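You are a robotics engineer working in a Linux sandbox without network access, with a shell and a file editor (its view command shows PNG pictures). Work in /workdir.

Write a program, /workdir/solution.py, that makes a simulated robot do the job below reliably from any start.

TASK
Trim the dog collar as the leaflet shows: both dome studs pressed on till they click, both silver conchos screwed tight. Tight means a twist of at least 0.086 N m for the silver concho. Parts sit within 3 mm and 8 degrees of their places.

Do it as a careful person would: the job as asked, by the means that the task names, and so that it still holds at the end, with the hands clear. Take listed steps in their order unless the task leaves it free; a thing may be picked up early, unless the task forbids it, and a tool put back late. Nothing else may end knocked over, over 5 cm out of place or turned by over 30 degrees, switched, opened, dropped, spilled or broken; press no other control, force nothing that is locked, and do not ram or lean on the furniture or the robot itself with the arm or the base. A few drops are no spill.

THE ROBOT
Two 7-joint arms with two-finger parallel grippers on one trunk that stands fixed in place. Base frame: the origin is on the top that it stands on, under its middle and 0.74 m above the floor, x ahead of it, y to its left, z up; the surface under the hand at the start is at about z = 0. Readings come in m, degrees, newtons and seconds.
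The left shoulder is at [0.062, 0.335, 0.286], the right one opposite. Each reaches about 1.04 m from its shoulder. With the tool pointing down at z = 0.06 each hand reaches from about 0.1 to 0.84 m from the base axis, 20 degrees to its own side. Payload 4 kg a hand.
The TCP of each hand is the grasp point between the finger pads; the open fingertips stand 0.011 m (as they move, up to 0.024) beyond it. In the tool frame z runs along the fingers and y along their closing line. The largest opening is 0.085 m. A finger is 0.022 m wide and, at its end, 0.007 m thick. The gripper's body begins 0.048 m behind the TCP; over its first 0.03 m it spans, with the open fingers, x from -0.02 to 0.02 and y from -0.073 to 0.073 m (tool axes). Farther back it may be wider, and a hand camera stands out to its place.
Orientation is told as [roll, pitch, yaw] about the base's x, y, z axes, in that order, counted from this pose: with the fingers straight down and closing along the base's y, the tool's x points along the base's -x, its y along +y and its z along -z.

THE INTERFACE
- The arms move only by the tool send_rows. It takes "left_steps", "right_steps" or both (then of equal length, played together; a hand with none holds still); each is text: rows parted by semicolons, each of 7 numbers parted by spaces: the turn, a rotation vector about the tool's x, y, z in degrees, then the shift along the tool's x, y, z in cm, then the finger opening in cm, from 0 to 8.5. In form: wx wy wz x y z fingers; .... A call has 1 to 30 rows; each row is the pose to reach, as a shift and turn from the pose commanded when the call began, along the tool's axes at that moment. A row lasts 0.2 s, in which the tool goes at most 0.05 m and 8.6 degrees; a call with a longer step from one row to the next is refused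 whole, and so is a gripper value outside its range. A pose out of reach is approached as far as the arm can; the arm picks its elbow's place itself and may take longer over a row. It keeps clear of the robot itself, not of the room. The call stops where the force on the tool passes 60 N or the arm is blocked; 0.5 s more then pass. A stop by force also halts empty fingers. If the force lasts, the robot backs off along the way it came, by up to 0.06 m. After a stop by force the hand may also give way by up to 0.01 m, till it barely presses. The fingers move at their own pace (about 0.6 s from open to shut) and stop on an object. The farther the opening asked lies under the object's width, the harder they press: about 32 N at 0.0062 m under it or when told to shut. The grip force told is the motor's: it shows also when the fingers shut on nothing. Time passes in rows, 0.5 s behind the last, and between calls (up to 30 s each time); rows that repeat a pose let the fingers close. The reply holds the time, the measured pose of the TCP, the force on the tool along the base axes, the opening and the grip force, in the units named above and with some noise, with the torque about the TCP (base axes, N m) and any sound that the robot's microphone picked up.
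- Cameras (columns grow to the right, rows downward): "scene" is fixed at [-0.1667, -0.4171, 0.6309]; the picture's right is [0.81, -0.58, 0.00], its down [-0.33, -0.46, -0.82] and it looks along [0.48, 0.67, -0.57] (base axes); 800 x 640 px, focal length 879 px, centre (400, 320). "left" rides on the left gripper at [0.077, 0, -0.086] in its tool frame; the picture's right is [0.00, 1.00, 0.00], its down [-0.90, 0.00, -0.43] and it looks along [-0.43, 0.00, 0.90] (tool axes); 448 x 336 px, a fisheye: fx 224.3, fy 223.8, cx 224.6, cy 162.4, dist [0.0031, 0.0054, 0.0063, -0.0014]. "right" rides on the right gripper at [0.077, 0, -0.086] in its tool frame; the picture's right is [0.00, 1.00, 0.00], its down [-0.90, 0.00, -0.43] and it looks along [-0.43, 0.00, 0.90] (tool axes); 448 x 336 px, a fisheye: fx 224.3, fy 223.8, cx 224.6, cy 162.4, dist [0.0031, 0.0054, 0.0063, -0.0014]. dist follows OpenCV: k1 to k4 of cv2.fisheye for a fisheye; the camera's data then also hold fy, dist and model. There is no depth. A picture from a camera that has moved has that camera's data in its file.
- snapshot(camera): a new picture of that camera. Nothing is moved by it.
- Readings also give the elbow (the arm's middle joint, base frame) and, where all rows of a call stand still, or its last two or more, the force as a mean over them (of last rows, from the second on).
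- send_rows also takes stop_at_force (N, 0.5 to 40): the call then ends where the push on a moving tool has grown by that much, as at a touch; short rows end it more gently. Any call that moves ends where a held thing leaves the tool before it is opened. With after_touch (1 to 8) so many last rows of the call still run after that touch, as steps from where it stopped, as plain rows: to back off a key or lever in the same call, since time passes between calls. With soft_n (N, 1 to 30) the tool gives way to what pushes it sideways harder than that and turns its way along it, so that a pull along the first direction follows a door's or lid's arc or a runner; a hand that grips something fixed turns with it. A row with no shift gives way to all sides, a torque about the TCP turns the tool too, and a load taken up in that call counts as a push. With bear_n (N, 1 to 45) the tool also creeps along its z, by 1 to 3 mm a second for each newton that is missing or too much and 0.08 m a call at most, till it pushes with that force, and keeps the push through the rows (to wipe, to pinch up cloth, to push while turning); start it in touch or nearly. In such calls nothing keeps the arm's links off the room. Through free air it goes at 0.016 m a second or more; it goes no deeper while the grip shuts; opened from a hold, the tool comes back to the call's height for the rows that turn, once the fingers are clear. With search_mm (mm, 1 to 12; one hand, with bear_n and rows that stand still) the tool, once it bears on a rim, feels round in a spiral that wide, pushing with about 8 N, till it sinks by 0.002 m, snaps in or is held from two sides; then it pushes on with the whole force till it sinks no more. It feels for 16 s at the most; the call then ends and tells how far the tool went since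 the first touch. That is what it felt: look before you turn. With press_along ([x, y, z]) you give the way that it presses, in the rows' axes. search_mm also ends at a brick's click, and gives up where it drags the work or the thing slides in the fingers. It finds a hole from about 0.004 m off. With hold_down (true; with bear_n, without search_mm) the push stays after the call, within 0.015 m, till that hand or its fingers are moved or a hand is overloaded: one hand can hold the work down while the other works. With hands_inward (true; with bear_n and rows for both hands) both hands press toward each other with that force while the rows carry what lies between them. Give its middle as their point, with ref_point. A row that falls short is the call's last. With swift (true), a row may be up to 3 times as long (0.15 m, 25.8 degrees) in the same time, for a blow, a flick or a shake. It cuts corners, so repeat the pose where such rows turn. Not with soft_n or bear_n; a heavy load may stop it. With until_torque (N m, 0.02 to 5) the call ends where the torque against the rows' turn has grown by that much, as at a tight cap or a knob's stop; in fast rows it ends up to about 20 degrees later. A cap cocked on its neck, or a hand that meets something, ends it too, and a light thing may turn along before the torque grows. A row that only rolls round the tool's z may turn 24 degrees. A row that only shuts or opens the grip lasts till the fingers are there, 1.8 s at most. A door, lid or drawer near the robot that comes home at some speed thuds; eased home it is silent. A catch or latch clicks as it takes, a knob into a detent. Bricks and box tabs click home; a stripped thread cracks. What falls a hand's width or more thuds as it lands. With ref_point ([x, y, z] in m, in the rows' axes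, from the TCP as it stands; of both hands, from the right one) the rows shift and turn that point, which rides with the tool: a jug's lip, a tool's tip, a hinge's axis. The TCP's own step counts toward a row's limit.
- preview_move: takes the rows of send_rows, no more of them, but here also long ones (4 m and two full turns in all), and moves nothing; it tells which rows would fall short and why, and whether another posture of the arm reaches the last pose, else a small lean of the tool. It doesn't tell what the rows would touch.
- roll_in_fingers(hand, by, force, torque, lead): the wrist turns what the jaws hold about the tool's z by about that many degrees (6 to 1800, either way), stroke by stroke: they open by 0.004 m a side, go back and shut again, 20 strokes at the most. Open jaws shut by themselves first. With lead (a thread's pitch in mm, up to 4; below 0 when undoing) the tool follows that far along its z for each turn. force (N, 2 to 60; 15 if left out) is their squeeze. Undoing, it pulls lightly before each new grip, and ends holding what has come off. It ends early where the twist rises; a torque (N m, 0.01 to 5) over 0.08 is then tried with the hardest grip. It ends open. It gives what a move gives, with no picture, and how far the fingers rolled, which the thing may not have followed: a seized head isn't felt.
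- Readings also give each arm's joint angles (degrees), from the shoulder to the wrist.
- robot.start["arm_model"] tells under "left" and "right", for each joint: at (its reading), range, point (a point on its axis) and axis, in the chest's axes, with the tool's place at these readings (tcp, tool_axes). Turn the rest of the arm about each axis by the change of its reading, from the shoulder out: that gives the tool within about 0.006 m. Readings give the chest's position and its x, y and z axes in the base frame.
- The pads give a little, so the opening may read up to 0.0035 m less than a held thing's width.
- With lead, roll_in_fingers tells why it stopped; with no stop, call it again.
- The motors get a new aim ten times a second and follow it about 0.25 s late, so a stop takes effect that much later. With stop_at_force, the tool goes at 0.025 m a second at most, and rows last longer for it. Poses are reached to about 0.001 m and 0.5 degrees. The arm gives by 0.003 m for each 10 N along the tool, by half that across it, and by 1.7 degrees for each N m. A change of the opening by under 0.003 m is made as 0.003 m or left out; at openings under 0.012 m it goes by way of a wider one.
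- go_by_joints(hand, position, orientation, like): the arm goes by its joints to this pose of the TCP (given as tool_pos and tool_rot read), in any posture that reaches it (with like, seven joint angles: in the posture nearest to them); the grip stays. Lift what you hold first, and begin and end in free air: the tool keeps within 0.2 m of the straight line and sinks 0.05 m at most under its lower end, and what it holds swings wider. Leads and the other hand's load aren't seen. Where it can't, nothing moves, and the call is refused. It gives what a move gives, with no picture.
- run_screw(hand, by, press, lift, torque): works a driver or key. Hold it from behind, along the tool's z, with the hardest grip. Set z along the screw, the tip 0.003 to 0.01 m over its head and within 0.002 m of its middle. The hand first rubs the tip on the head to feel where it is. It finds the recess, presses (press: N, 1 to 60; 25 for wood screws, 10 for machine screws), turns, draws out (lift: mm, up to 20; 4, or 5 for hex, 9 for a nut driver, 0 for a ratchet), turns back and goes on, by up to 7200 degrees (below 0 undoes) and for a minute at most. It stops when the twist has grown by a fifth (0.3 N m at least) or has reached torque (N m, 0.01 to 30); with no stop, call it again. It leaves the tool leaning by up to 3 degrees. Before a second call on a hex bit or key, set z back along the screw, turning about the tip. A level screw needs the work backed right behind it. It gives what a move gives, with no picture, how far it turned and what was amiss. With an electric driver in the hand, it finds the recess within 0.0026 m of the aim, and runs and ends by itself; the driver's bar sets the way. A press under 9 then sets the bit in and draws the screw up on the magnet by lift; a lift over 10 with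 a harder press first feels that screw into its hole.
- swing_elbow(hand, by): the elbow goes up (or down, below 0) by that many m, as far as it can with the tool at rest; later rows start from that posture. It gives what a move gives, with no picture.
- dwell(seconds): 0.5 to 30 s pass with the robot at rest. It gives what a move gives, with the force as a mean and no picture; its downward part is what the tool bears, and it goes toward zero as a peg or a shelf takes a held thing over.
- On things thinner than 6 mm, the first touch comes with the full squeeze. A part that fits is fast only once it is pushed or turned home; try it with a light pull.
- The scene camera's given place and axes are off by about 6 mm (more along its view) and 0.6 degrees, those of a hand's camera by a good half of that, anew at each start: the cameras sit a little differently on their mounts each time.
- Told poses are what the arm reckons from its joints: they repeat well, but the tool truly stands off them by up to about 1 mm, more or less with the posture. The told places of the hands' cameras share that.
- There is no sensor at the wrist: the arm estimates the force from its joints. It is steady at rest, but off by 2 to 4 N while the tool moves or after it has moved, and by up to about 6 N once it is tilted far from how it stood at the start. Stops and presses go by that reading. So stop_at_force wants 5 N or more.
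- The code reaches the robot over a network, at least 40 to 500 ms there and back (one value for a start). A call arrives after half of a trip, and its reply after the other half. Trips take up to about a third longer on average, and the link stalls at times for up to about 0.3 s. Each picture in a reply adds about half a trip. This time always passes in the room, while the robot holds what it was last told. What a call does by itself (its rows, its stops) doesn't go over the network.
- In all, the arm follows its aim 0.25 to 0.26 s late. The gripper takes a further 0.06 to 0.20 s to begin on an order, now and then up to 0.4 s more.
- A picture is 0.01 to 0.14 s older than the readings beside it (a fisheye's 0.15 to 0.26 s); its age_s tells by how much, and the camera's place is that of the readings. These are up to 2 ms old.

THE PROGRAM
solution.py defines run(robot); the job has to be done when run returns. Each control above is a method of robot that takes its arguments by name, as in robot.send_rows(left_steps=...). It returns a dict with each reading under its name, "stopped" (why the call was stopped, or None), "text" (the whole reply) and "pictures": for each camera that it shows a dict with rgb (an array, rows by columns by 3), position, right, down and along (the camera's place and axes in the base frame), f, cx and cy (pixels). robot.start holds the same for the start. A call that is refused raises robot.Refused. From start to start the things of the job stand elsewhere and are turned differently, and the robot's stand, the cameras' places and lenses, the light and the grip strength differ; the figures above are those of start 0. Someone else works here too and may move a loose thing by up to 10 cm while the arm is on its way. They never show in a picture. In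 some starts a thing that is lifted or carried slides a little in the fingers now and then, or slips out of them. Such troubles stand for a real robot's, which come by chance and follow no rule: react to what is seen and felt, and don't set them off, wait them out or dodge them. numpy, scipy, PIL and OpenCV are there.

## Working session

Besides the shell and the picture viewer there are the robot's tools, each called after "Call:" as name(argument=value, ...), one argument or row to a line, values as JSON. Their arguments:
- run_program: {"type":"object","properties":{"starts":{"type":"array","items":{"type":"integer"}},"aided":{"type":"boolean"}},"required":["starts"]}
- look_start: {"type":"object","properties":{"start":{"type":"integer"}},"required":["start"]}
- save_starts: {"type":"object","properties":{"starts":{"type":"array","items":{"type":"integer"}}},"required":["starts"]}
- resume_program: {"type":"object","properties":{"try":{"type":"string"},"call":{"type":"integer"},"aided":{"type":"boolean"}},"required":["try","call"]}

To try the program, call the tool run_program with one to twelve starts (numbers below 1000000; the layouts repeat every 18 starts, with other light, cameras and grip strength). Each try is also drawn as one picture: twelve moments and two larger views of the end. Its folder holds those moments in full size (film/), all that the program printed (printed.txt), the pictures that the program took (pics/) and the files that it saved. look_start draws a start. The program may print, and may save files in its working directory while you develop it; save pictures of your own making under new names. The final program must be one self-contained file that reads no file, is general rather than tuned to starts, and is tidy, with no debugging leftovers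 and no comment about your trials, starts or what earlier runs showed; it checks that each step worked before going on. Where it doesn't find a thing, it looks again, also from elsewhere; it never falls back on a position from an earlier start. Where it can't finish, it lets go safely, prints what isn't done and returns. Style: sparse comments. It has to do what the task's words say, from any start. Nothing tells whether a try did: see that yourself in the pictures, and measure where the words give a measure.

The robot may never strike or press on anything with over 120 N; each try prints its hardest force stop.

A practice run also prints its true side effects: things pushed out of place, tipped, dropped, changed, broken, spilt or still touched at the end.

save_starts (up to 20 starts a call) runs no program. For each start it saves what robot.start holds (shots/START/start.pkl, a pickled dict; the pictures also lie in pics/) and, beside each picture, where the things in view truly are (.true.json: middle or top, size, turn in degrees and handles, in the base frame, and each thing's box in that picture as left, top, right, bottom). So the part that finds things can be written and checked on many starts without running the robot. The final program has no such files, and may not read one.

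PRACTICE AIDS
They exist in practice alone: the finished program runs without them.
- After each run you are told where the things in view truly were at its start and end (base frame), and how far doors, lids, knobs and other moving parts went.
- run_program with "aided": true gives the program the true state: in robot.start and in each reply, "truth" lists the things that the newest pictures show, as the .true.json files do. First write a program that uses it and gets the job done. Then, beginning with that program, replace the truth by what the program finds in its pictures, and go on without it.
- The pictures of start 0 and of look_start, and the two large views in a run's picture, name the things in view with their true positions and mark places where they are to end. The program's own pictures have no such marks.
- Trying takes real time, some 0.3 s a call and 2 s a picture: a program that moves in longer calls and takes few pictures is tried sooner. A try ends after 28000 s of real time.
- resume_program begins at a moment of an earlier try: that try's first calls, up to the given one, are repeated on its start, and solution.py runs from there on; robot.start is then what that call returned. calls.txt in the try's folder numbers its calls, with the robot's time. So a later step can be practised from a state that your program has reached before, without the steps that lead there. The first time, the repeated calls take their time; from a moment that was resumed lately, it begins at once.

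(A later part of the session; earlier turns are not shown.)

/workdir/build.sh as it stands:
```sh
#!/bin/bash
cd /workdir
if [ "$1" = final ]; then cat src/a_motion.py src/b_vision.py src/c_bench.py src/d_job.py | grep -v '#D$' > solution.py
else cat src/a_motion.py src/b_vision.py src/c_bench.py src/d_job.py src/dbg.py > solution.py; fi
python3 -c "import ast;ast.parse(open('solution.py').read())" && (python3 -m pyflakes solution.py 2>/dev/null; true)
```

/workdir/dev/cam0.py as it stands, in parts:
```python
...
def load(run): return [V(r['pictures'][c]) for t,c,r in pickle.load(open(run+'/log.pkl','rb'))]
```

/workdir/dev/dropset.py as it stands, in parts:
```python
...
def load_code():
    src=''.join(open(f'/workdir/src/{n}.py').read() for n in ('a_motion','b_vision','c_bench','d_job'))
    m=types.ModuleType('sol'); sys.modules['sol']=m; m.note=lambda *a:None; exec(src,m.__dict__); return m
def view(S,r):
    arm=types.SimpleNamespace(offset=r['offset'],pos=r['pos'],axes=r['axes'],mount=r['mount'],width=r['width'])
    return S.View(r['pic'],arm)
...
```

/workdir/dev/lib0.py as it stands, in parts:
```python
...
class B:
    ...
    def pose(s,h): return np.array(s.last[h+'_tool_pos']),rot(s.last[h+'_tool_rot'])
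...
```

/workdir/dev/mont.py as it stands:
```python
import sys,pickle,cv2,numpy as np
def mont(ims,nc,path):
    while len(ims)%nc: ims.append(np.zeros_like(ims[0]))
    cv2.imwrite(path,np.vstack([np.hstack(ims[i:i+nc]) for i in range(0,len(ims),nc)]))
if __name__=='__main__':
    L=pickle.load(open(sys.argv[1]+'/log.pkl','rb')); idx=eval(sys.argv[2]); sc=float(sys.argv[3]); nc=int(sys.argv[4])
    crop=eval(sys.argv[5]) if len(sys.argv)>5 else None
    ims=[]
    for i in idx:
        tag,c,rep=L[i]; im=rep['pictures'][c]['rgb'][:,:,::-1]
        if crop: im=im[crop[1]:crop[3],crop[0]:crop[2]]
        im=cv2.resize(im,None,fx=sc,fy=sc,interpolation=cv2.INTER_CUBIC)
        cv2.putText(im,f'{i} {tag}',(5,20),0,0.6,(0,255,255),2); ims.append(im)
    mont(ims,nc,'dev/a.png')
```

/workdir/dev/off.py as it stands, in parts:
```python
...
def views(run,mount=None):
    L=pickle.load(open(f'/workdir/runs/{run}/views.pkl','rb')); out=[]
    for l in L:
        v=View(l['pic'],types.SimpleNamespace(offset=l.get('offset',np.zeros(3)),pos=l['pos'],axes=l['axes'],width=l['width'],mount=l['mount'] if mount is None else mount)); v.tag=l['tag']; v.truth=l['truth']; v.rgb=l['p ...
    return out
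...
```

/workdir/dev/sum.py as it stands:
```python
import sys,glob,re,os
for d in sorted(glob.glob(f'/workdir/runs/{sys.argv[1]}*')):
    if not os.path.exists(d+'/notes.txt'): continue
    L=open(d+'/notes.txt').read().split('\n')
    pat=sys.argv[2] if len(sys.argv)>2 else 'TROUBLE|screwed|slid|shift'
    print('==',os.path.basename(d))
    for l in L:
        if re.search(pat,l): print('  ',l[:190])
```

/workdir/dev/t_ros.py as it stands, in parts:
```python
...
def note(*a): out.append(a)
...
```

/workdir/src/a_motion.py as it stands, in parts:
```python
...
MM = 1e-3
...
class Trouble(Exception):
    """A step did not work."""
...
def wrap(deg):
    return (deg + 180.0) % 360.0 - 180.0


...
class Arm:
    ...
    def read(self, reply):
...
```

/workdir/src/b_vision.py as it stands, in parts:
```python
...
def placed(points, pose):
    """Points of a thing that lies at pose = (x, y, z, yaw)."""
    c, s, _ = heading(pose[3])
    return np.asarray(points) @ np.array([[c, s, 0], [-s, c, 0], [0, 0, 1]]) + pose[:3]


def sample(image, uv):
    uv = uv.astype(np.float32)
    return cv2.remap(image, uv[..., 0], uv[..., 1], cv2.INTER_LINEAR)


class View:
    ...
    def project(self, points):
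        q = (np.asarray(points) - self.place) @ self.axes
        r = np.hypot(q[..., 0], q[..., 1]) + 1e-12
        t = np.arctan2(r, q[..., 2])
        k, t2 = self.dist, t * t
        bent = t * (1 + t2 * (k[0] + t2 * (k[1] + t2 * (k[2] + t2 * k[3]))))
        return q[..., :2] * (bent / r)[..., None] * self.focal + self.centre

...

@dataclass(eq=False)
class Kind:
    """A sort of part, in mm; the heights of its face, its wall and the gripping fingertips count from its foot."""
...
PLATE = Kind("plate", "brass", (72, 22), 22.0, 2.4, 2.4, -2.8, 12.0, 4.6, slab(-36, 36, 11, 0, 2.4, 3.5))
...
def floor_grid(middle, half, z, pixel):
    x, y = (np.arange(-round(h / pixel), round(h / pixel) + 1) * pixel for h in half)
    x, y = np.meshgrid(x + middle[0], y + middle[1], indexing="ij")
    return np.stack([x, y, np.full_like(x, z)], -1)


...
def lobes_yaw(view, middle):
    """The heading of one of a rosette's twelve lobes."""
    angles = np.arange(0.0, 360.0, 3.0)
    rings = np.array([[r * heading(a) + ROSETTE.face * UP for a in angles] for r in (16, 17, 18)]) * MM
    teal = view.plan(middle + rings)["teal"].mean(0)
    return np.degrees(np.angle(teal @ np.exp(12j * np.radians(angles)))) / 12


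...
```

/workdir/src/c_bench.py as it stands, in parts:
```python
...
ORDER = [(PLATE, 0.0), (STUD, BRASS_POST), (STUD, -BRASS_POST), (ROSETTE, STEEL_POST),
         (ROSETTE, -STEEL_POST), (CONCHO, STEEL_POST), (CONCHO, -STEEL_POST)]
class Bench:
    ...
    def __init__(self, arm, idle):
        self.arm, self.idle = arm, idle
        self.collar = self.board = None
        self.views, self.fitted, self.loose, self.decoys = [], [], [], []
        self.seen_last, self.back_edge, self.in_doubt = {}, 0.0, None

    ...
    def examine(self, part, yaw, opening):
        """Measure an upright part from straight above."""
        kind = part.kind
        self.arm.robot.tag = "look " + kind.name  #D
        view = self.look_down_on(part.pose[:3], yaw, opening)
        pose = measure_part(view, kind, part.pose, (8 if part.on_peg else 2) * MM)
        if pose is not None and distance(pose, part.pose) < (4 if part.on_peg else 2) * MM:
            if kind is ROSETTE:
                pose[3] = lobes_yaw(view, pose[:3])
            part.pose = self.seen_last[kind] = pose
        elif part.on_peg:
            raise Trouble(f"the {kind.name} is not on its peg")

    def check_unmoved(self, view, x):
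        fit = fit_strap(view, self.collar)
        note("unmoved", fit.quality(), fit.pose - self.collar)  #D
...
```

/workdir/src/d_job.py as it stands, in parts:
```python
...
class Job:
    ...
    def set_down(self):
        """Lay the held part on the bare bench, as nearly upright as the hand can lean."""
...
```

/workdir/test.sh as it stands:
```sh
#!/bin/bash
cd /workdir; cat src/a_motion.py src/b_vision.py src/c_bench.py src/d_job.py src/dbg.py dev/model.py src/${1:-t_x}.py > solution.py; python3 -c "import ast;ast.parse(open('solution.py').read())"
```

```bash
cd /workdir && python3 dev/sum.py 043 'TROUBLE|drag \[.?[1-9]|study|FITTED|hover' | sed 's/TROUBLE injected/--inj--/' | cut -c1-140
```

```text
== 043_start10
   #35 v12 t66 hover -91.05 0.0000 22.00 0.0000 False 1.00 [0.11 -0.72]
   #49 v12 t90 --inj--
   #83 v27 t150 study plate 4 0.98 0.49 [255.7 96.8 4.5 -21.0] 10 30 TRUE[-0.7 0.23 0] y-21 tilt6
   #87 v28 t161 hover -21.00 0.0000 22.00 -0.0000 False 1.00 [-0.16 0.48]
   #113 v34 t203 study plate 4 0.93 0.47 [293.3 134.1 -0.5 -21.4] 0 0 TRUE[-0.28 -0.11 0] y-22 tilt0
   #119 v36 t216 hover -21.66 0.0000 22.00 0.0000 True 1.00 [0.31 0.27]
   #132 v36 t237 --inj--
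   #166 v51 t298 study plate 4 0.97 0.45 [341.2 149.6 8.25 -39.0] 15 180 TRUE[-0.25 -0.56 0] y-40 tilt13
   #170 v52 t308 hover -39.00 0.0000 22.00 0.0000 False 1.00 [-0.16 0.08]
   #198 v58 t352 study plate 4 0.94 0.43 [295.6 126.3 -0.1 -40.1] 0 0 TRUE[-0.55 -0.3 0] y-40 tilt0
   #204 v60 t364 hover -39.74 0.0000 22.00 0.0000 True 1.00 [-0.09 -0.16]
   #217 v60 t385 --inj--
   #251 v75 t445 study plate 4 0.96 0.44 [271.1 66.0 3.65 -62.0] 15 23 TRUE[0.95 -1.01 0] y-63 tilt9
   #255 v76 t454 hover 28.00 0.0000 72.00 -0.0000 False 1.00 [0.42 -0.36]
   #281 v82 t498 study plate 4 0.94 0.41 [302.6 108.1 -0.5 -64.1] 0 0 TRUE[-0.62 -1.08 0] y-64 tilt0
   #287 v84 t511 hover -64.12 0.0000 22.00 0.0000 True 1.00 [0.09 -0.3]
   #302 v84 t537 --inj--
   #336 v99 t599 study plate 4 0.98 0.50 [226.5 80.6 4.95 -99.0] 5 173 TRUE[-0.5 -0.59 5] y-100 tilt0
   #341 v100 t614 hover 171.00 0.0000 72.00 -0.0000 True 0.97 [-0.16 -0.34]
   #367 v106 t657 study plate 4 0.94 0.42 [175.1 78.4 -0.05 -99.2] 0 0 TRUE[-0.06 -1.42 0] y-99 tilt0
   #373 v108 t670 hover -99.74 0.0000 22.00 0.0000 True 1.00 [0.23 -0.57]
   #386 v108 t695 --inj--
   #420 v123 t757 study plate 4 0.96 0.44 [247.5 144.2 2.85 -73.0] 15 15 TRUE[-0.45 -0.24 0] y-73 tilt12
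   #424 v124 t766 hover 17.00 0.0000 72.00 -0.0000 False 1.00 [-0.33 0.37]
   #450 v130 t809 study plate 4 0.94 0.42 [289.7 158.6 -0.5 -73.0] 0 0 TRUE[-0.73 -0.64 0] y-73 tilt0
   #456 v132 t823 hover -73.32 0.0000 22.00 0.0000 True 1.00 [0.03 0.25]
   #480 v134 t865 FITTED plate 0.0000 TRUE[0.31 0.35 5] y-73 tilt0
== 043_start13
   #36 v12 t72 hover 91.82 0.0000 22.00 0.0000 False 1.00 [0.04 0.87]
   #51 v12 t100 --inj--
   #85 v27 t165 study plate 4 0.97 0.48 [308.9 104.8 4.1 40.0] 10 337 TRUE[1.1 -0.83 0] y40 tilt7
   #90 v28 t179 hover -140.00 0.0000 22.00 0.0000 True 1.00 [-0.19 0.09]
   #116 v34 t222 study plate 4 0.94 0.45 [227.5 112.8 -0.5 40.1] 0 0 TRUE[1.47 -0.79 0] y40 tilt0
   #123 v36 t238 hover -139.83 0.0000 22.00 0.0000 True 1.00 [0.21 -0.11]
   #136 v36 t260 --inj--
   #170 v51 t324 study plate 4 0.98 0.47 [371.2 56.1 7.8 53.0] 15 180 TRUE[1.75 -1.11 0] y54 tilt12
   #175 v52 t338 hover -127.00 0.0000 22.00 -0.0000 True 1.00 [0.51 0.04]
   #202 v58 t385 study plate 4 0.93 0.47 [148.3 156.1 -0.5 51.0] 0 0 TRUE[1.72 -0.14 0] y51 tilt0
   #209 v60 t400 hover -128.37 0.0000 22.00 0.0000 True 1.00 [0.09 -0.6]
   #219 v60 t422 TROUBLE the right arm fell short (stopped in row 7 (right hand): the held thing left the tool; the commanded pose is now th
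   #253 v75 t486 study plate 4 0.97 0.47 [265.6 161.2 3.3 61.0] 5 180 TRUE[1.35 -0.15 0] y61 tilt7
   #258 v76 t500 hover -119.00 0.0000 22.00 -0.0000 True 1.00 [0.15 -0.01]
   #264 v76 t510 TROUBLE the plate is not in the fingers
   #298 v91 t574 study plate 4 0.97 0.47 [257.6 166.6 2.8 61.0] 5 165 TRUE[1.4 -0.59 0] y61 tilt6
   #303 v92 t588 hover -119.00 0.0000 22.00 -0.0000 False 0.99 [-0.04 0.23]
   #332 v98 t644 study plate 4 0.93 0.44 [211.6 189.6 -0.1 268.9] 0 0 TRUE[1.43 -0.55 0] y-91 tilt0
   #339 v100 t664 hover 89.34 0.0000 22.00 0.0000 True 1.00 [0.01 0.15]
   #355 v100 t694 --inj--
   #389 v115 t759 study plate 4 0.97 0.47 [308.9 102.6 4.5 25.0] 10 330 TRUE[1.1 -0.63 0] y26 tilt6
   #394 v116 t773 hover -155.00 0.0000 22.00 0.0000 True 1.00 [0.1 0.64]
   #422 v122 t820 study plate 4 0.95 0.44 [221.8 110.7 -0.5 25.1] 0 0 TRUE[1.19 -0.74 0] y25 tilt0
   #429 v124 t837 hover -154.40 0.0000 22.00 0.0000 True 1.00 [0.36 -0.24]
   #443 v124 t859 --inj--
   #477 v139 t923 study plate 4 0.97 0.46 [306.6 105.7 7 41.0] 10 45 TRUE[1.35 -0.71 0] y41 tilt11
   #482 v140 t937 hover -139.00 0.0000 22.00 0.0000 False 1.00 [-0.21 -0.04]
   #508 v146 t979 study plate 4 0.94 0.44 [223.9 114.9 -0.45 40.9] 0 0 TRUE[1.07 -0.85 0] y41 tilt0
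   #515 v148 t994 hover -139.16 0.0000 22.00 0.0000 True 1.00 [0.06 -0.59]
   #548 v150 t1054 FITTED plate 0.0000 TRUE[1.15 -0.72 5] y82 tilt0
== 043_start3
   #35 v12 t68 hover -83.75 0.0000 22.00 0.0000 False 1.00 [0.77 -1.01]
   #52 v12 t98 --inj--
   #86 v27 t160 study plate 4 0.96 0.44 [239.9 58.9 5.35 -60.0] 5 15 TRUE[0.1 1.08 5] y-60 tilt0
   #90 v28 t172 hover -60.00 0.0000 22.00 -0.0000 True 0.99 [-0.07 0.4]
   #116 v34 t214 study plate 4 0.84 0.42 [284.9 77.8 -0.5 -59.9] 0 0 TRUE[0.1 0.18 0] y-60 tilt0
   #122 v36 t227 hover -59.98 0.0000 22.00 0.0000 True 1.00 [0.53 -0.23]
   #135 v36 t249 --inj--
   #169 v51 t313 study plate 4 0.94 0.43 [356.5 197.1 0.8 -84.0] 5 180 TRUE[0.5 -0.08 0] y-84 tilt0
   #175 v53 t325 hover 5.64 0.0000 72.00 0.0000 True 1.00 [0.46 0.33]
   #203 v59 t373 study plate 4 0.94 0.44 [311.9 196.9 -0.5 -84.4] 0 0 TRUE[0.08 0.08 0] y-85 tilt0
   #209 v61 t388 hover -84.56 0.0000 22.00 0.0000 True 1.00 [0.49 -0.93]
   #222 v61 t409 --inj--
   #256 v76 t473 study plate 4 0.67 0.46 [304.5 68.0 -0.5 -182.0] 0 0 TRUE[0.5 1.02 0] y-2 tilt0
   #263 v78 t491 hover 178.05 0.0000 22.00 0.0000 True 1.00 [0.22 0.14]
   #277 v78 t518 --inj--
   #315 v93 t588 study plate 4 0.97 0.48 [195.8 38.7 4.5 -26.0] 10 203 TRUE[0.15 0.29 0] y153 tilt6
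   #319 v94 t599 hover -26.00 0.0000 22.00 0.0000 False 1.00 [-0.57 0.13]
   #348 v100 t646 study plate 4 0.94 0.47 [136.3 84.1 0.3 -26.0] 0 0 TRUE[-0.29 0.91 0] y154 tilt0
   #354 v102 t657 hover -25.99 0.0000 22.00 0.0000 True 1.00 [0.21 -0.77]
   #367 v102 t684 --inj--
   #401 v117 t746 study plate 4 0.99 0.45 [232.2 103.6 6.6 -41.0] 10 323 TRUE[0.75 0.39 0] y139 tilt11
   #405 v118 t756 hover -41.00 0.0000 22.00 -0.0000 False 1.00 [0.4 0.16]
   #431 v124 t799 study plate 4 0.90 0.42 [274.0 129.5 -0.5 -42.2] 0 0 TRUE[0.04 1.46 0] y139 tilt0
   #437 v126 t812 hover -41.33 0.0000 22.00 0.0000 True 1.00 [0.24 0.11]
   #460 v128 t854 FITTED plate 0.0000 TRUE[0.64 1.3 5] y96 tilt0
== 043_start6
   #36 v12 t68 hover 90.02 0.0000 22.00 0.0000 False 1.00 [0.21 0.69]
   #46 v12 t82 TROUBLE the right arm fell short (stopped in row 5 (right hand): the held thing left the tool; the commanded pose is now the 
   #81 v27 t146 study plate 4 0.92 0.45 [354.9 82.5 -0.45 -91.0] 0 0 TRUE[0.1 -0.47 0] y-90 tilt0
   #88 v29 t163 hover 179.99 0.0000 72.00 0.0000 True 1.00 [-0.44 0.27]
   #114 v35 t205 study plate 4 0.92 0.45 [314.8 140.0 -0.9 -91.1] 0 0 TRUE[0.2 0.02 0] y-90 tilt0
   #121 v37 t224 hover 89.79 0.0000 22.00 0.0000 True 1.00 [-0.23 -0.18]
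   #130 v37 t237 TROUBLE stopped in row 1 (right hand): the held thing left the tool; the commanded pose is now the measured one
   #165 v52 t302 study plate 4 0.93 0.45 [306.2 140.0 -0.5 -89.0] 0 0 TRUE[-0.15 -0.04 0] y-89 tilt0
   #172 v54 t322 hover 91.35 0.0000 22.00 0.0000 True 1.00 [-0.31 -0.07]
   #185 v54 t341 --inj--
   #220 v69 t405 study plate 4 0.94 0.46 [272.1 144.1 3.25 -81.0] 15 15 TRUE[0.9 -0.1 0] y-81 tilt18
   #224 v70 t414 hover 9.00 0.0000 72.00 -0.0000 True 1.00 [0.37 -0.07]
   #251 v76 t458 study plate 4 0.92 0.44 [318.0 145.6 -0.5 -81.0] 0 0 TRUE[0.03 -0.57 0] y-81 tilt0
   #258 v78 t477 hover 99.18 0.0000 22.00 0.0000 True 1.00 [-0.06 -0.21]
   #267 v78 t494 TROUBLE the right arm fell short (stopped in row 16 (right hand): the held thing left the tool; the commanded pose is now t
   #301 v93 t555 study plate 4 0.95 0.46 [300.5 138.5 2.85 9] 5 315 TRUE[1.5 0.53 0] y9 tilt4
   #306 v94 t570 hover -171.00 0.0000 22.00 0.0000 False 1.00 [1.73 0.32]
   #333 v100 t612 study plate 4 0.93 0.46 [313.7 186.5 -0.5 9.3] 0 0 TRUE[0.34 0.47 0] y10 tilt0
   #340 v102 t629 hover -170.37 0.0000 22.00 0.0000 True 1.00 [-0.12 0.04]
   #354 v102 t651 --inj--
   #388 v117 t712 study plate 4 0.97 0.48 [286.7 68.3 4.5 17.0] 10 330 TRUE[0.3 0.67 0] y17 tilt6
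   #393 v118 t726 hover -163.00 0.0000 22.00 0.0000 False 1.00 [0.8 0.28]
   #420 v124 t768 study plate 4 0.92 0.45 [323.1 127.7 -0.5 18.3] 0 0 TRUE[0.87 0.29 0] y18 tilt0
   #427 v126 t784 hover -162.04 0.0000 22.00 0.0000 True 1.00 [0.7 0.2]
   #452 v128 t828 FITTED plate 0.0000 TRUE[0.89 -0.41 5] y100 tilt0
== 043_start8
   #36 v12 t78 hover 89.92 0.0000 22.00 0.0000 False 1.00 [0.15 0.68]
   #51 v12 t108 --inj--
   #89 v27 t184 study plate 4 0.98 0.49 [191.6 61.9 4.55 65.0] 5 240 TRUE[-0.55 0.13 0] y66 tilt6
   #93 v28 t198 hover -115.00 0.0000 22.00 -0.0000 True 1.00 [0.03 0.52]
   #100 v28 t210 TROUBLE the plate is not in the fingers
   #138 v43 t288 study plate 4 0.97 0.49 [205.1 60.8 4.55 65.0] 5 225 TRUE[-0.1 0.21 0] y65 tilt6
   #142 v44 t302 hover -115.00 0.0000 22.00 -0.0000 True 1.00 [0.11 0.07]
   #148 v44 t312 TROUBLE the plate is not in the fingers
   #186 v59 t391 study plate 4 0.97 0.47 [194.8 67.3 4.1 53.0] 5 195 TRUE[0.25 -0.35 0] y53 tilt5
   #193 v59 t414 drag [-30.3 -17.5 0] 0.0041 [2.3 0.9 4.5] TRUE[20.1 11.4 0] y50 tilt5 TRUE[-5.25 -6.41 -1] y124 tilt0
   #194 v59 t418 TROUBLE the plate had to be slid clear
   #231 v74 t493 study plate 4 0.98 0.47 [185.8 63.7 3.7 49.0] 5 195 TRUE[0.25 -0.73 0] y50 tilt5
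   #235 v75 t503 hover 49.00 0.0000 22.00 0.0000 False 0.98 [-0.11 -0.57]
   #268 v81 t567 study plate 4 0.86 0.47 [131.0 -50.1 -0.5 49.1] 0 0 TRUE[0.01 0.05 0] y49 tilt0
   #278 v83 t593 hover -130.54 0.0000 22.00 0.0000 True 1.00 [-0.1 -0.19]
   #291 v83 t617 --inj--
   #325 v98 t687 study plate 4 0.98 0.46 [365.2 59.0 7 47.0] 10 195 TRUE[-0.25 -0.03 0] y47 tilt12
   #332 v98 t710 drag [-35.0 0 0] 0.0023 [-1.1 0.1 -0.2] TRUE[11.5 0.8 0] y46 tilt0 TRUE[2.07 -2.81 -1] y124 tilt0
   #333 v98 t714 TROUBLE the plate had to be slid clear
   #366 v113 t781 study plate 4 0.93 0.45 [341.7 60.2 -0.5 46.0] 0 0 TRUE[-0.65 -0.17 0] y46 tilt0
   #373 v115 t798 hover -134.01 0.0000 22.00 0.0000 True 1.00 [-0.33 -0.92]
   #386 v115 t823 --inj--
   #420 v130 t891 study plate 4 0.97 0.49 [236.9 79.6 3.65 70.0] 10 7 TRUE[0.1 0.43 0] y70 tilt6
   #424 v131 t905 hover -110.00 0.0000 22.00 0.0000 True 1.00 [-0.36 -0.53]
   #452 v137 t965 study plate 4 0.94 0.46 [286.4 79.9 -0.5 271.1] 0 0 TRUE[0.61 0.13 0] y-89 tilt0
   #459 v139 t986 hover 90.70 0.0000 22.00 0.0000 True 1.00 [0.09 -0.01]
   #473 v139 t1020 --inj--
   #511 v154 t1097 study plate 4 0.98 0.48 [187.7 62.4 4.55 54.0] 5 233 TRUE[-0.65 -0.41 0] y54 tilt5
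   #516 v155 t1111 hover -126.00 0.0000 22.00 -0.0000 False 1.00 [-0.14 -0.08]
   #543 v161 t1167 study plate 4 0.91 0.44 [133.3 59.1 -0.5 271.2] 0 0 TRUE[-0.34 -0.08 0] y-90 tilt0
   #550 v163 t1186 hover 91.20 -4.00 22.00 0.0000 True 1.00 [-0.59 -1.21]
   #557 v163 t1199 TROUBLE the plate is not in the fingers
   #592 v178 t1271 study plate 4 0.92 0.44 [135.5 59.7 -0.5 -91.0] 0 0 TRUE[0.5 -0.67 0] y-90 tilt0
   #598 v180 t1284 hover -89.91 0.0000 22.00 0.0000 True 1.00 [-0.3 -0.27]
   #612 v180 t1309 --inj--
   #646 v195 t1377 study plate 4 0.97 0.50 [208.0 112.0 6.15 -99.0] 10 75 TRUE[0 -0.01 0] y-99 tilt11
   #650 v196 t1390 hover -99.00 0.0000 22.00 0.0000 False 1.00 [-0.22 0.13]
   #678 v202 t1441 study plate 4 0.94 0.48 [255.4 124.7 -0.9 -98.9] 0 0 TRUE[0.57 0.29 0] y-99 tilt0
   #685 v204 t1462 hover 81.38 0.0000 22.00 0.0000 True 1.00 [0.36 0.09]
   #702 v205 t1498 TROUBLE stopped in row 4 (right hand): the held thing left the tool; the commanded pose is now the measured one
   #732 v216 t1561 FITTED plate 0.0000 TRUE[0.01 0.45 5] y124 tilt0
```

```bash
cd /workdir && cat > dev/t_text.py <<'E'
import sys,pickle,re,numpy as np,cv2,glob
sys.path.insert(0,'/workdir/dev')
from dropset import load_code, view
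from mont import mont
S=load_code(); ims=[]; MM=1e-3
def lettering(v,pose):
    grid=S.placed(S.floor_grid((0,0),(.022,.006),S.PLATE.face*MM,.25*MM),pose)
    face=S.sample(v.tone[...,1].copy(),v.project(grid))
    return cv2.GaussianBlur(face,(0,0),1.)-cv2.GaussianBlur(face,(0,0),5.)
def score(a,b): return cv2.matchTemplate(np.ascontiguousarray(a),np.ascontiguousarray(b[4:-4,4:-4]),cv2.TM_CCOEFF_NORMED).max()
out=[]
for run in sorted(glob.glob('/workdir/runs/04[1-3]_*')+glob.glob('/workdir/runs/03[3-9]_*')):
    try: V=pickle.load(open(run+'/views.pkl','rb')); L=open(run+'/notes.txt').read().split('\n')
    except: continue
    ref=None; row=[]
    for l in L:
        m=re.search(r' v(\d+) \S+ part plate (\S+) \[(\S+)\] \[(.*?)\]',l)
        if m and float(m[2])>.4 and float(m[3])>.6:
            r=V[int(m[1])]; v=view(S,r); p=np.array([float(x) for x in m[4].split()]); p[:3]*=1e-3
            ts=[t for t in r['truth'] or [] if 'plate' in t['name']]
            if not ts or not r['tag'].startswith('look'): continue
            if abs(S.wrap(p[3]-ts[0]['yaw']))>90: p[3]+=180
            f=lettering(v,p)
            if len(ims)<24: ims.append(np.dstack([np.uint8(np.clip(128+f.T*700,0,255))]*3))
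            if ref is None: ref=f
            else: row.append((round(float(score(f,ref)),2),round(float(score(f[::-1,::-1],ref)),2)))
    if row: print(run[-12:],row); out+=row
out=np.array(out); d=out[:,0]-out[:,1]; print(len(d),d.min(),np.percentile(d,[5,50]))
mont(ims,6,'/workdir/dev/a.png')
E
python3 dev/t_text.py
```

```text
/033_start10 [(0.94, 0.74)]
s/033_start9 [(0.91, 0.68)]
/034_start10 [(0.95, 0.7)]
/034_start11 [(0.9, 0.7)]
/034_start12 [(0.93, 0.74)]
/037_start15 [(0.96, 0.68)]
041_start301 [(0.89, 0.67), (0.88, 0.69), (0.89, 0.68)]
/042_start13 [(0.92, 0.72), (0.93, 0.72), (0.91, 0.7), (0.92, 0.71), (0.93, 0.73), (0.94, 0.72), (0.92, 0.72)]
s/042_start2 [(0.91, 0.73), (0.91, 0.72), (0.91, 0.71), (0.92, 0.71)]
s/042_start5 [(0.87, 0.69), (0.91, 0.73), (0.91, 0.73), (0.88, 0.7)]
/043_start10 [(0.93, 0.72), (0.93, 0.73), (0.94, 0.73), (0.92, 0.72), (0.93, 0.73)]
/043_start13 [(0.92, 0.73), (0.93, 0.73), (0.93, 0.72), (0.92, 0.74), (0.92, 0.72)]
s/043_start3 [(0.91, 0.72), (0.9, 0.72), (0.93, 0.74), (0.92, 0.72), (0.93, 0.71), (0.89, 0.74)]
s/043_start6 [(0.92, 0.73), (0.92, 0.73), (0.92, 0.74), (0.92, 0.72), (0.91, 0.73), (0.92, 0.71)]
s/043_start8 [(0.96, 0.68), (0.91, 0.72), (0.92, 0.71), (0.89, 0.71), (0.92, 0.72)]
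51 0.15000000000000002 [0.18 0.2 ]
```

```bash
cd /workdir && python3 - <<'E'
def sub(p,a,b):
    s=open(p).read(); assert s.count(a)==1,(p,a,s.count(a)); open(p,'w').write(s.replace(a,b))
sub('src/b_vision.py','''@dataclass(eq=False)
class Part:''','''def lettering(view, pose):
    """The engraving of a plate, in the plate's own axes."""
    grid = placed(floor_grid((0, 0), (0.022, 0.006), PLATE.face * MM, 0.25 * MM), pose)
    face = sample(view.tone, view.project(grid))[..., 1].copy()
    return cv2.GaussianBlur(face, (0, 0), 1.0) - cv2.GaussianBlur(face, (0, 0), 5.0)


def is_reversed(letters, reference):
    scores = [cv2.matchTemplate(np.rot90(letters, k).copy(), reference[4:-4, 4:-4].copy(), cv2.TM_CCOEFF_NORMED).max()
              for k in (0, 2)]
    return scores[1] > scores[0] + 0.08


@dataclass(eq=False)
class Part:''')
sub('src/c_bench.py','''                pose[3] = lobes_yaw(view, pose[:3])
''','''                pose[3] = lobes_yaw(view, pose[:3])
            elif kind is PLATE and self.letters is None:
                self.letters = lettering(view, pose)
            elif kind is PLATE and is_reversed(lettering(view, pose), self.letters):
                note("reversed")  #D
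                pose[3] += 180
''')
sub('src/c_bench.py','''        self.collar = self.board = None
''','''        self.collar = self.board = self.letters = None
''')
sub('src/c_bench.py','''"""Measure an upright part from straight above."""''','''"""Measure an upright part from straight above; a plate's lettering tells which way round it lies."""''')
E
cat > src/t_flip.py <<'E'

ORDER[:] = [(PLATE, 0.0)]
_bring = Job.bring_over
N = [0]
def bring(self, x):
    N[0] += 1
    if N[0] == 1:
        self.hold.twist += 180
        self.set_down()
        raise Trouble('injected')
    return _bring(self, x)
Job.bring_over = bring
E
./test.sh t_flip;  awk 'length>120' src/[a-d]_*.py | grep -v '#D$'
```

```text
(no output)
```

Call:
run_program(
  starts=[3,4],
  aided=true,
)

```text
start 3: the program ran to its end; ended at 238 s after 122 calls; force stops 0; side effects: none; picture: runs/044_start3/film.png
truly, at the start (base frame, m): dog collar middle [0.229, 0.06, 0.006], turned -83.0 degrees; brass plate middle [0.406, 0.159, 0.018], turned -84.0 degrees; leather rosette middle [0.385, 0.353, 0.019], turned -84.0 degrees; leather rosette middle [0.421, 0.027, 0.019], turned -84.0 degrees; silver concho middle [0.392, 0.289, 0.022], turned 96.0 degrees; dome stud middle [0.398, 0.236, 0.022], turned 96.0 degrees; silver concho middle [0.428, -0.034, 0.022], turned 96.0 degrees; dome stud middle [0.415, 0.083, 0.022], turned 96.0 degrees; collar leaflet middle [0.602, 0.078, 0.133], turned -91.0 degrees; peg board middle [0.406, 0.162, 0.01], turned -84.0 degrees; leather ring middle [0.33, -0.24, 0.006], turned -90.0 degrees; leather ring middle [0.26, -0.24, 0.006], turned -90.0 degrees; maul head middle [0.42, -0.295, 0.031], turned -90.0 degrees; leather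 ring middle [0.33, -0.31, 0.006], turned -90.0 degrees
truly, at the end (base frame, m): dog collar middle [0.229, 0.06, 0.006], turned -83.0 degrees; brass plate middle [0.23, 0.057, 0.006], turned -83.0 degrees; leather rosette middle [0.385, 0.353, 0.019], turned -84.0 degrees; leather rosette middle [0.421, 0.027, 0.019], turned -84.0 degrees; silver concho middle [0.392, 0.289, 0.022], turned 96.0 degrees; dome stud middle [0.398, 0.236, 0.022], turned 96.0 degrees; silver concho middle [0.428, -0.034, 0.022], turned 96.0 degrees; dome stud middle [0.415, 0.083, 0.022], turned 96.0 degrees; peg board middle [0.406, 0.162, 0.01], turned -84.0 degrees; leather ring middle [0.26, -0.24, 0.006], turned -90.0 degrees; leather ring middle [0.33, -0.24, 0.006], turned -90.0 degrees; collar leaflet middle [0.602, 0.078, 0.133], turned -91.0 degrees; leather ring middle [0.26, -0.31, 0.006], turned -90.0 degrees; leather ring middle [0.33, -0.31, 0.006], turned -90.0 degrees; maul head middle [0.42, -0.295, 0.031], turned -90.0 degrees
Looking again: injected
The collar is trimmed.

start 4: the program ran to its end; ended at 367 s after 198 calls; force stops 0; side effects: none; picture: runs/044_start4/film.png
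truly, at the start (base frame, m): dog collar middle [0.221, 0.136, 0.006], turned 104.0 degrees; brass plate middle [0.405, 0.047, 0.018], turned -87.0 degrees; leather rosette middle [0.393, 0.242, 0.019], turned -87.0 degrees; leather rosette middle [0.413, -0.085, 0.019], turned -87.0 degrees; silver concho middle [0.397, 0.177, 0.022], turned 93.0 degrees; dome stud middle [0.4, 0.124, 0.022], turned 93.0 degrees; silver concho middle [0.417, -0.147, 0.022], turned 93.0 degrees; dome stud middle [0.41, -0.029, 0.022], turned 93.0 degrees; collar leaflet middle [0.602, 0.026, 0.133], turned -98.0 degrees; peg board middle [0.405, 0.05, 0.01], turned -87.0 degrees; leather ring middle [0.33, -0.24, 0.006], turned -90.0 degrees; maul head middle [0.42, -0.295, 0.031], turned -90.0 degrees; leather ring middle [0.26, -0.24, 0.006], turned -90.0 degrees; leather ring middle [0.33, -0.31, 0.006], turned -90.0 degrees; leather ring middle [0.26, -0.31, 0.006], turned -90.0 degrees
truly, at the end (base frame, m): dog collar middle [0.221, 0.136, 0.006], turned 104.0 degrees; brass plate middle [0.22, 0.14, 0.006], turned 104.0 degrees; leather rosette middle [0.393, 0.242, 0.019], turned -87.0 degrees; leather rosette middle [0.413, -0.085, 0.019], turned -87.0 degrees; silver concho middle [0.397, 0.177, 0.022], turned 93.0 degrees; dome stud middle [0.4, 0.124, 0.022], turned 93.0 degrees; silver concho middle [0.417, -0.147, 0.022], turned 93.0 degrees; dome stud middle [0.41, -0.029, 0.022], turned 93.0 degrees; peg board middle [0.405, 0.05, 0.01], turned -87.0 degrees; collar leaflet middle [0.602, 0.026, 0.133], turned -98.0 degrees; leather ring middle [0.26, -0.24, 0.006], turned -90.0 degrees; leather ring middle [0.33, -0.24, 0.006], turned -90.0 degrees
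Looking again: injected
Looking again: the plate has been moved
The collar is trimmed.
```

```bash
cd /workdir && python3 dev/sum.py 044 'TROUBLE|reversed|study|FITTED|hover' | cut -c1-140; ./build.sh
```

```text
== 044_start3
   #35 v12 t69 hover -83.79 0.0000 22.00 0.0000 False 1.00 [0.28 -0.71]
   #51 v13 t95 TROUBLE injected
   #84 v28 t156 study plate 4 0.93 0.43 [340.5 151.1 -0.5 96.0] 0 0 TRUE[0.5 0.91 0] y-84 tilt0
   #88 v29 t173 reversed
   #92 v30 t181 hover -84.29 0.0000 22.00 0.0000 True 1.00 [0.24 0.51]
   #119 v32 t230 FITTED plate 0.0000 TRUE[0.3 0.79 5] y-83 tilt0
== 044_start4
   #36 v12 t68 hover 93.46 0.0000 22.00 0.0000 False 1.00 [0.06 0.75]
   #52 v13 t93 TROUBLE injected
   #86 v28 t156 study plate 4 0.92 0.29 [338.5 48.1 -0.5 93.0] 0 0 TRUE[15.5 -72.1 0] y-87 tilt0
   #92 v30 t169 hover -87.00 0.0000 22.00 0.0000 True 0.10 [0 0]
   #92 v30 t169 TROUBLE the plate has been moved
   #126 v45 t228 study plate 4 0.85 0.44 [354.0 -23.8 -0.5 93.0] 0 0 TRUE[0 -0.21 0] y-87 tilt0
   #130 v46 t241 reversed
   #134 v47 t249 hover 2.68 0.0000 72.00 0.0000 True 1.00 [-0.53 -0.13]
   #163 v53 t296 study plate 4 0.92 0.47 [312.5 36.5 -0.5 272.8] 0 0 TRUE[0.54 -0.54 0] y-87 tilt0
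   #170 v55 t315 hover 92.83 0.0000 22.00 0.0000 True 1.00 [-0.13 0.43]
   #195 v57 t360 FITTED plate 0.0000 TRUE[-0 -0.41 5] y104 tilt0
```

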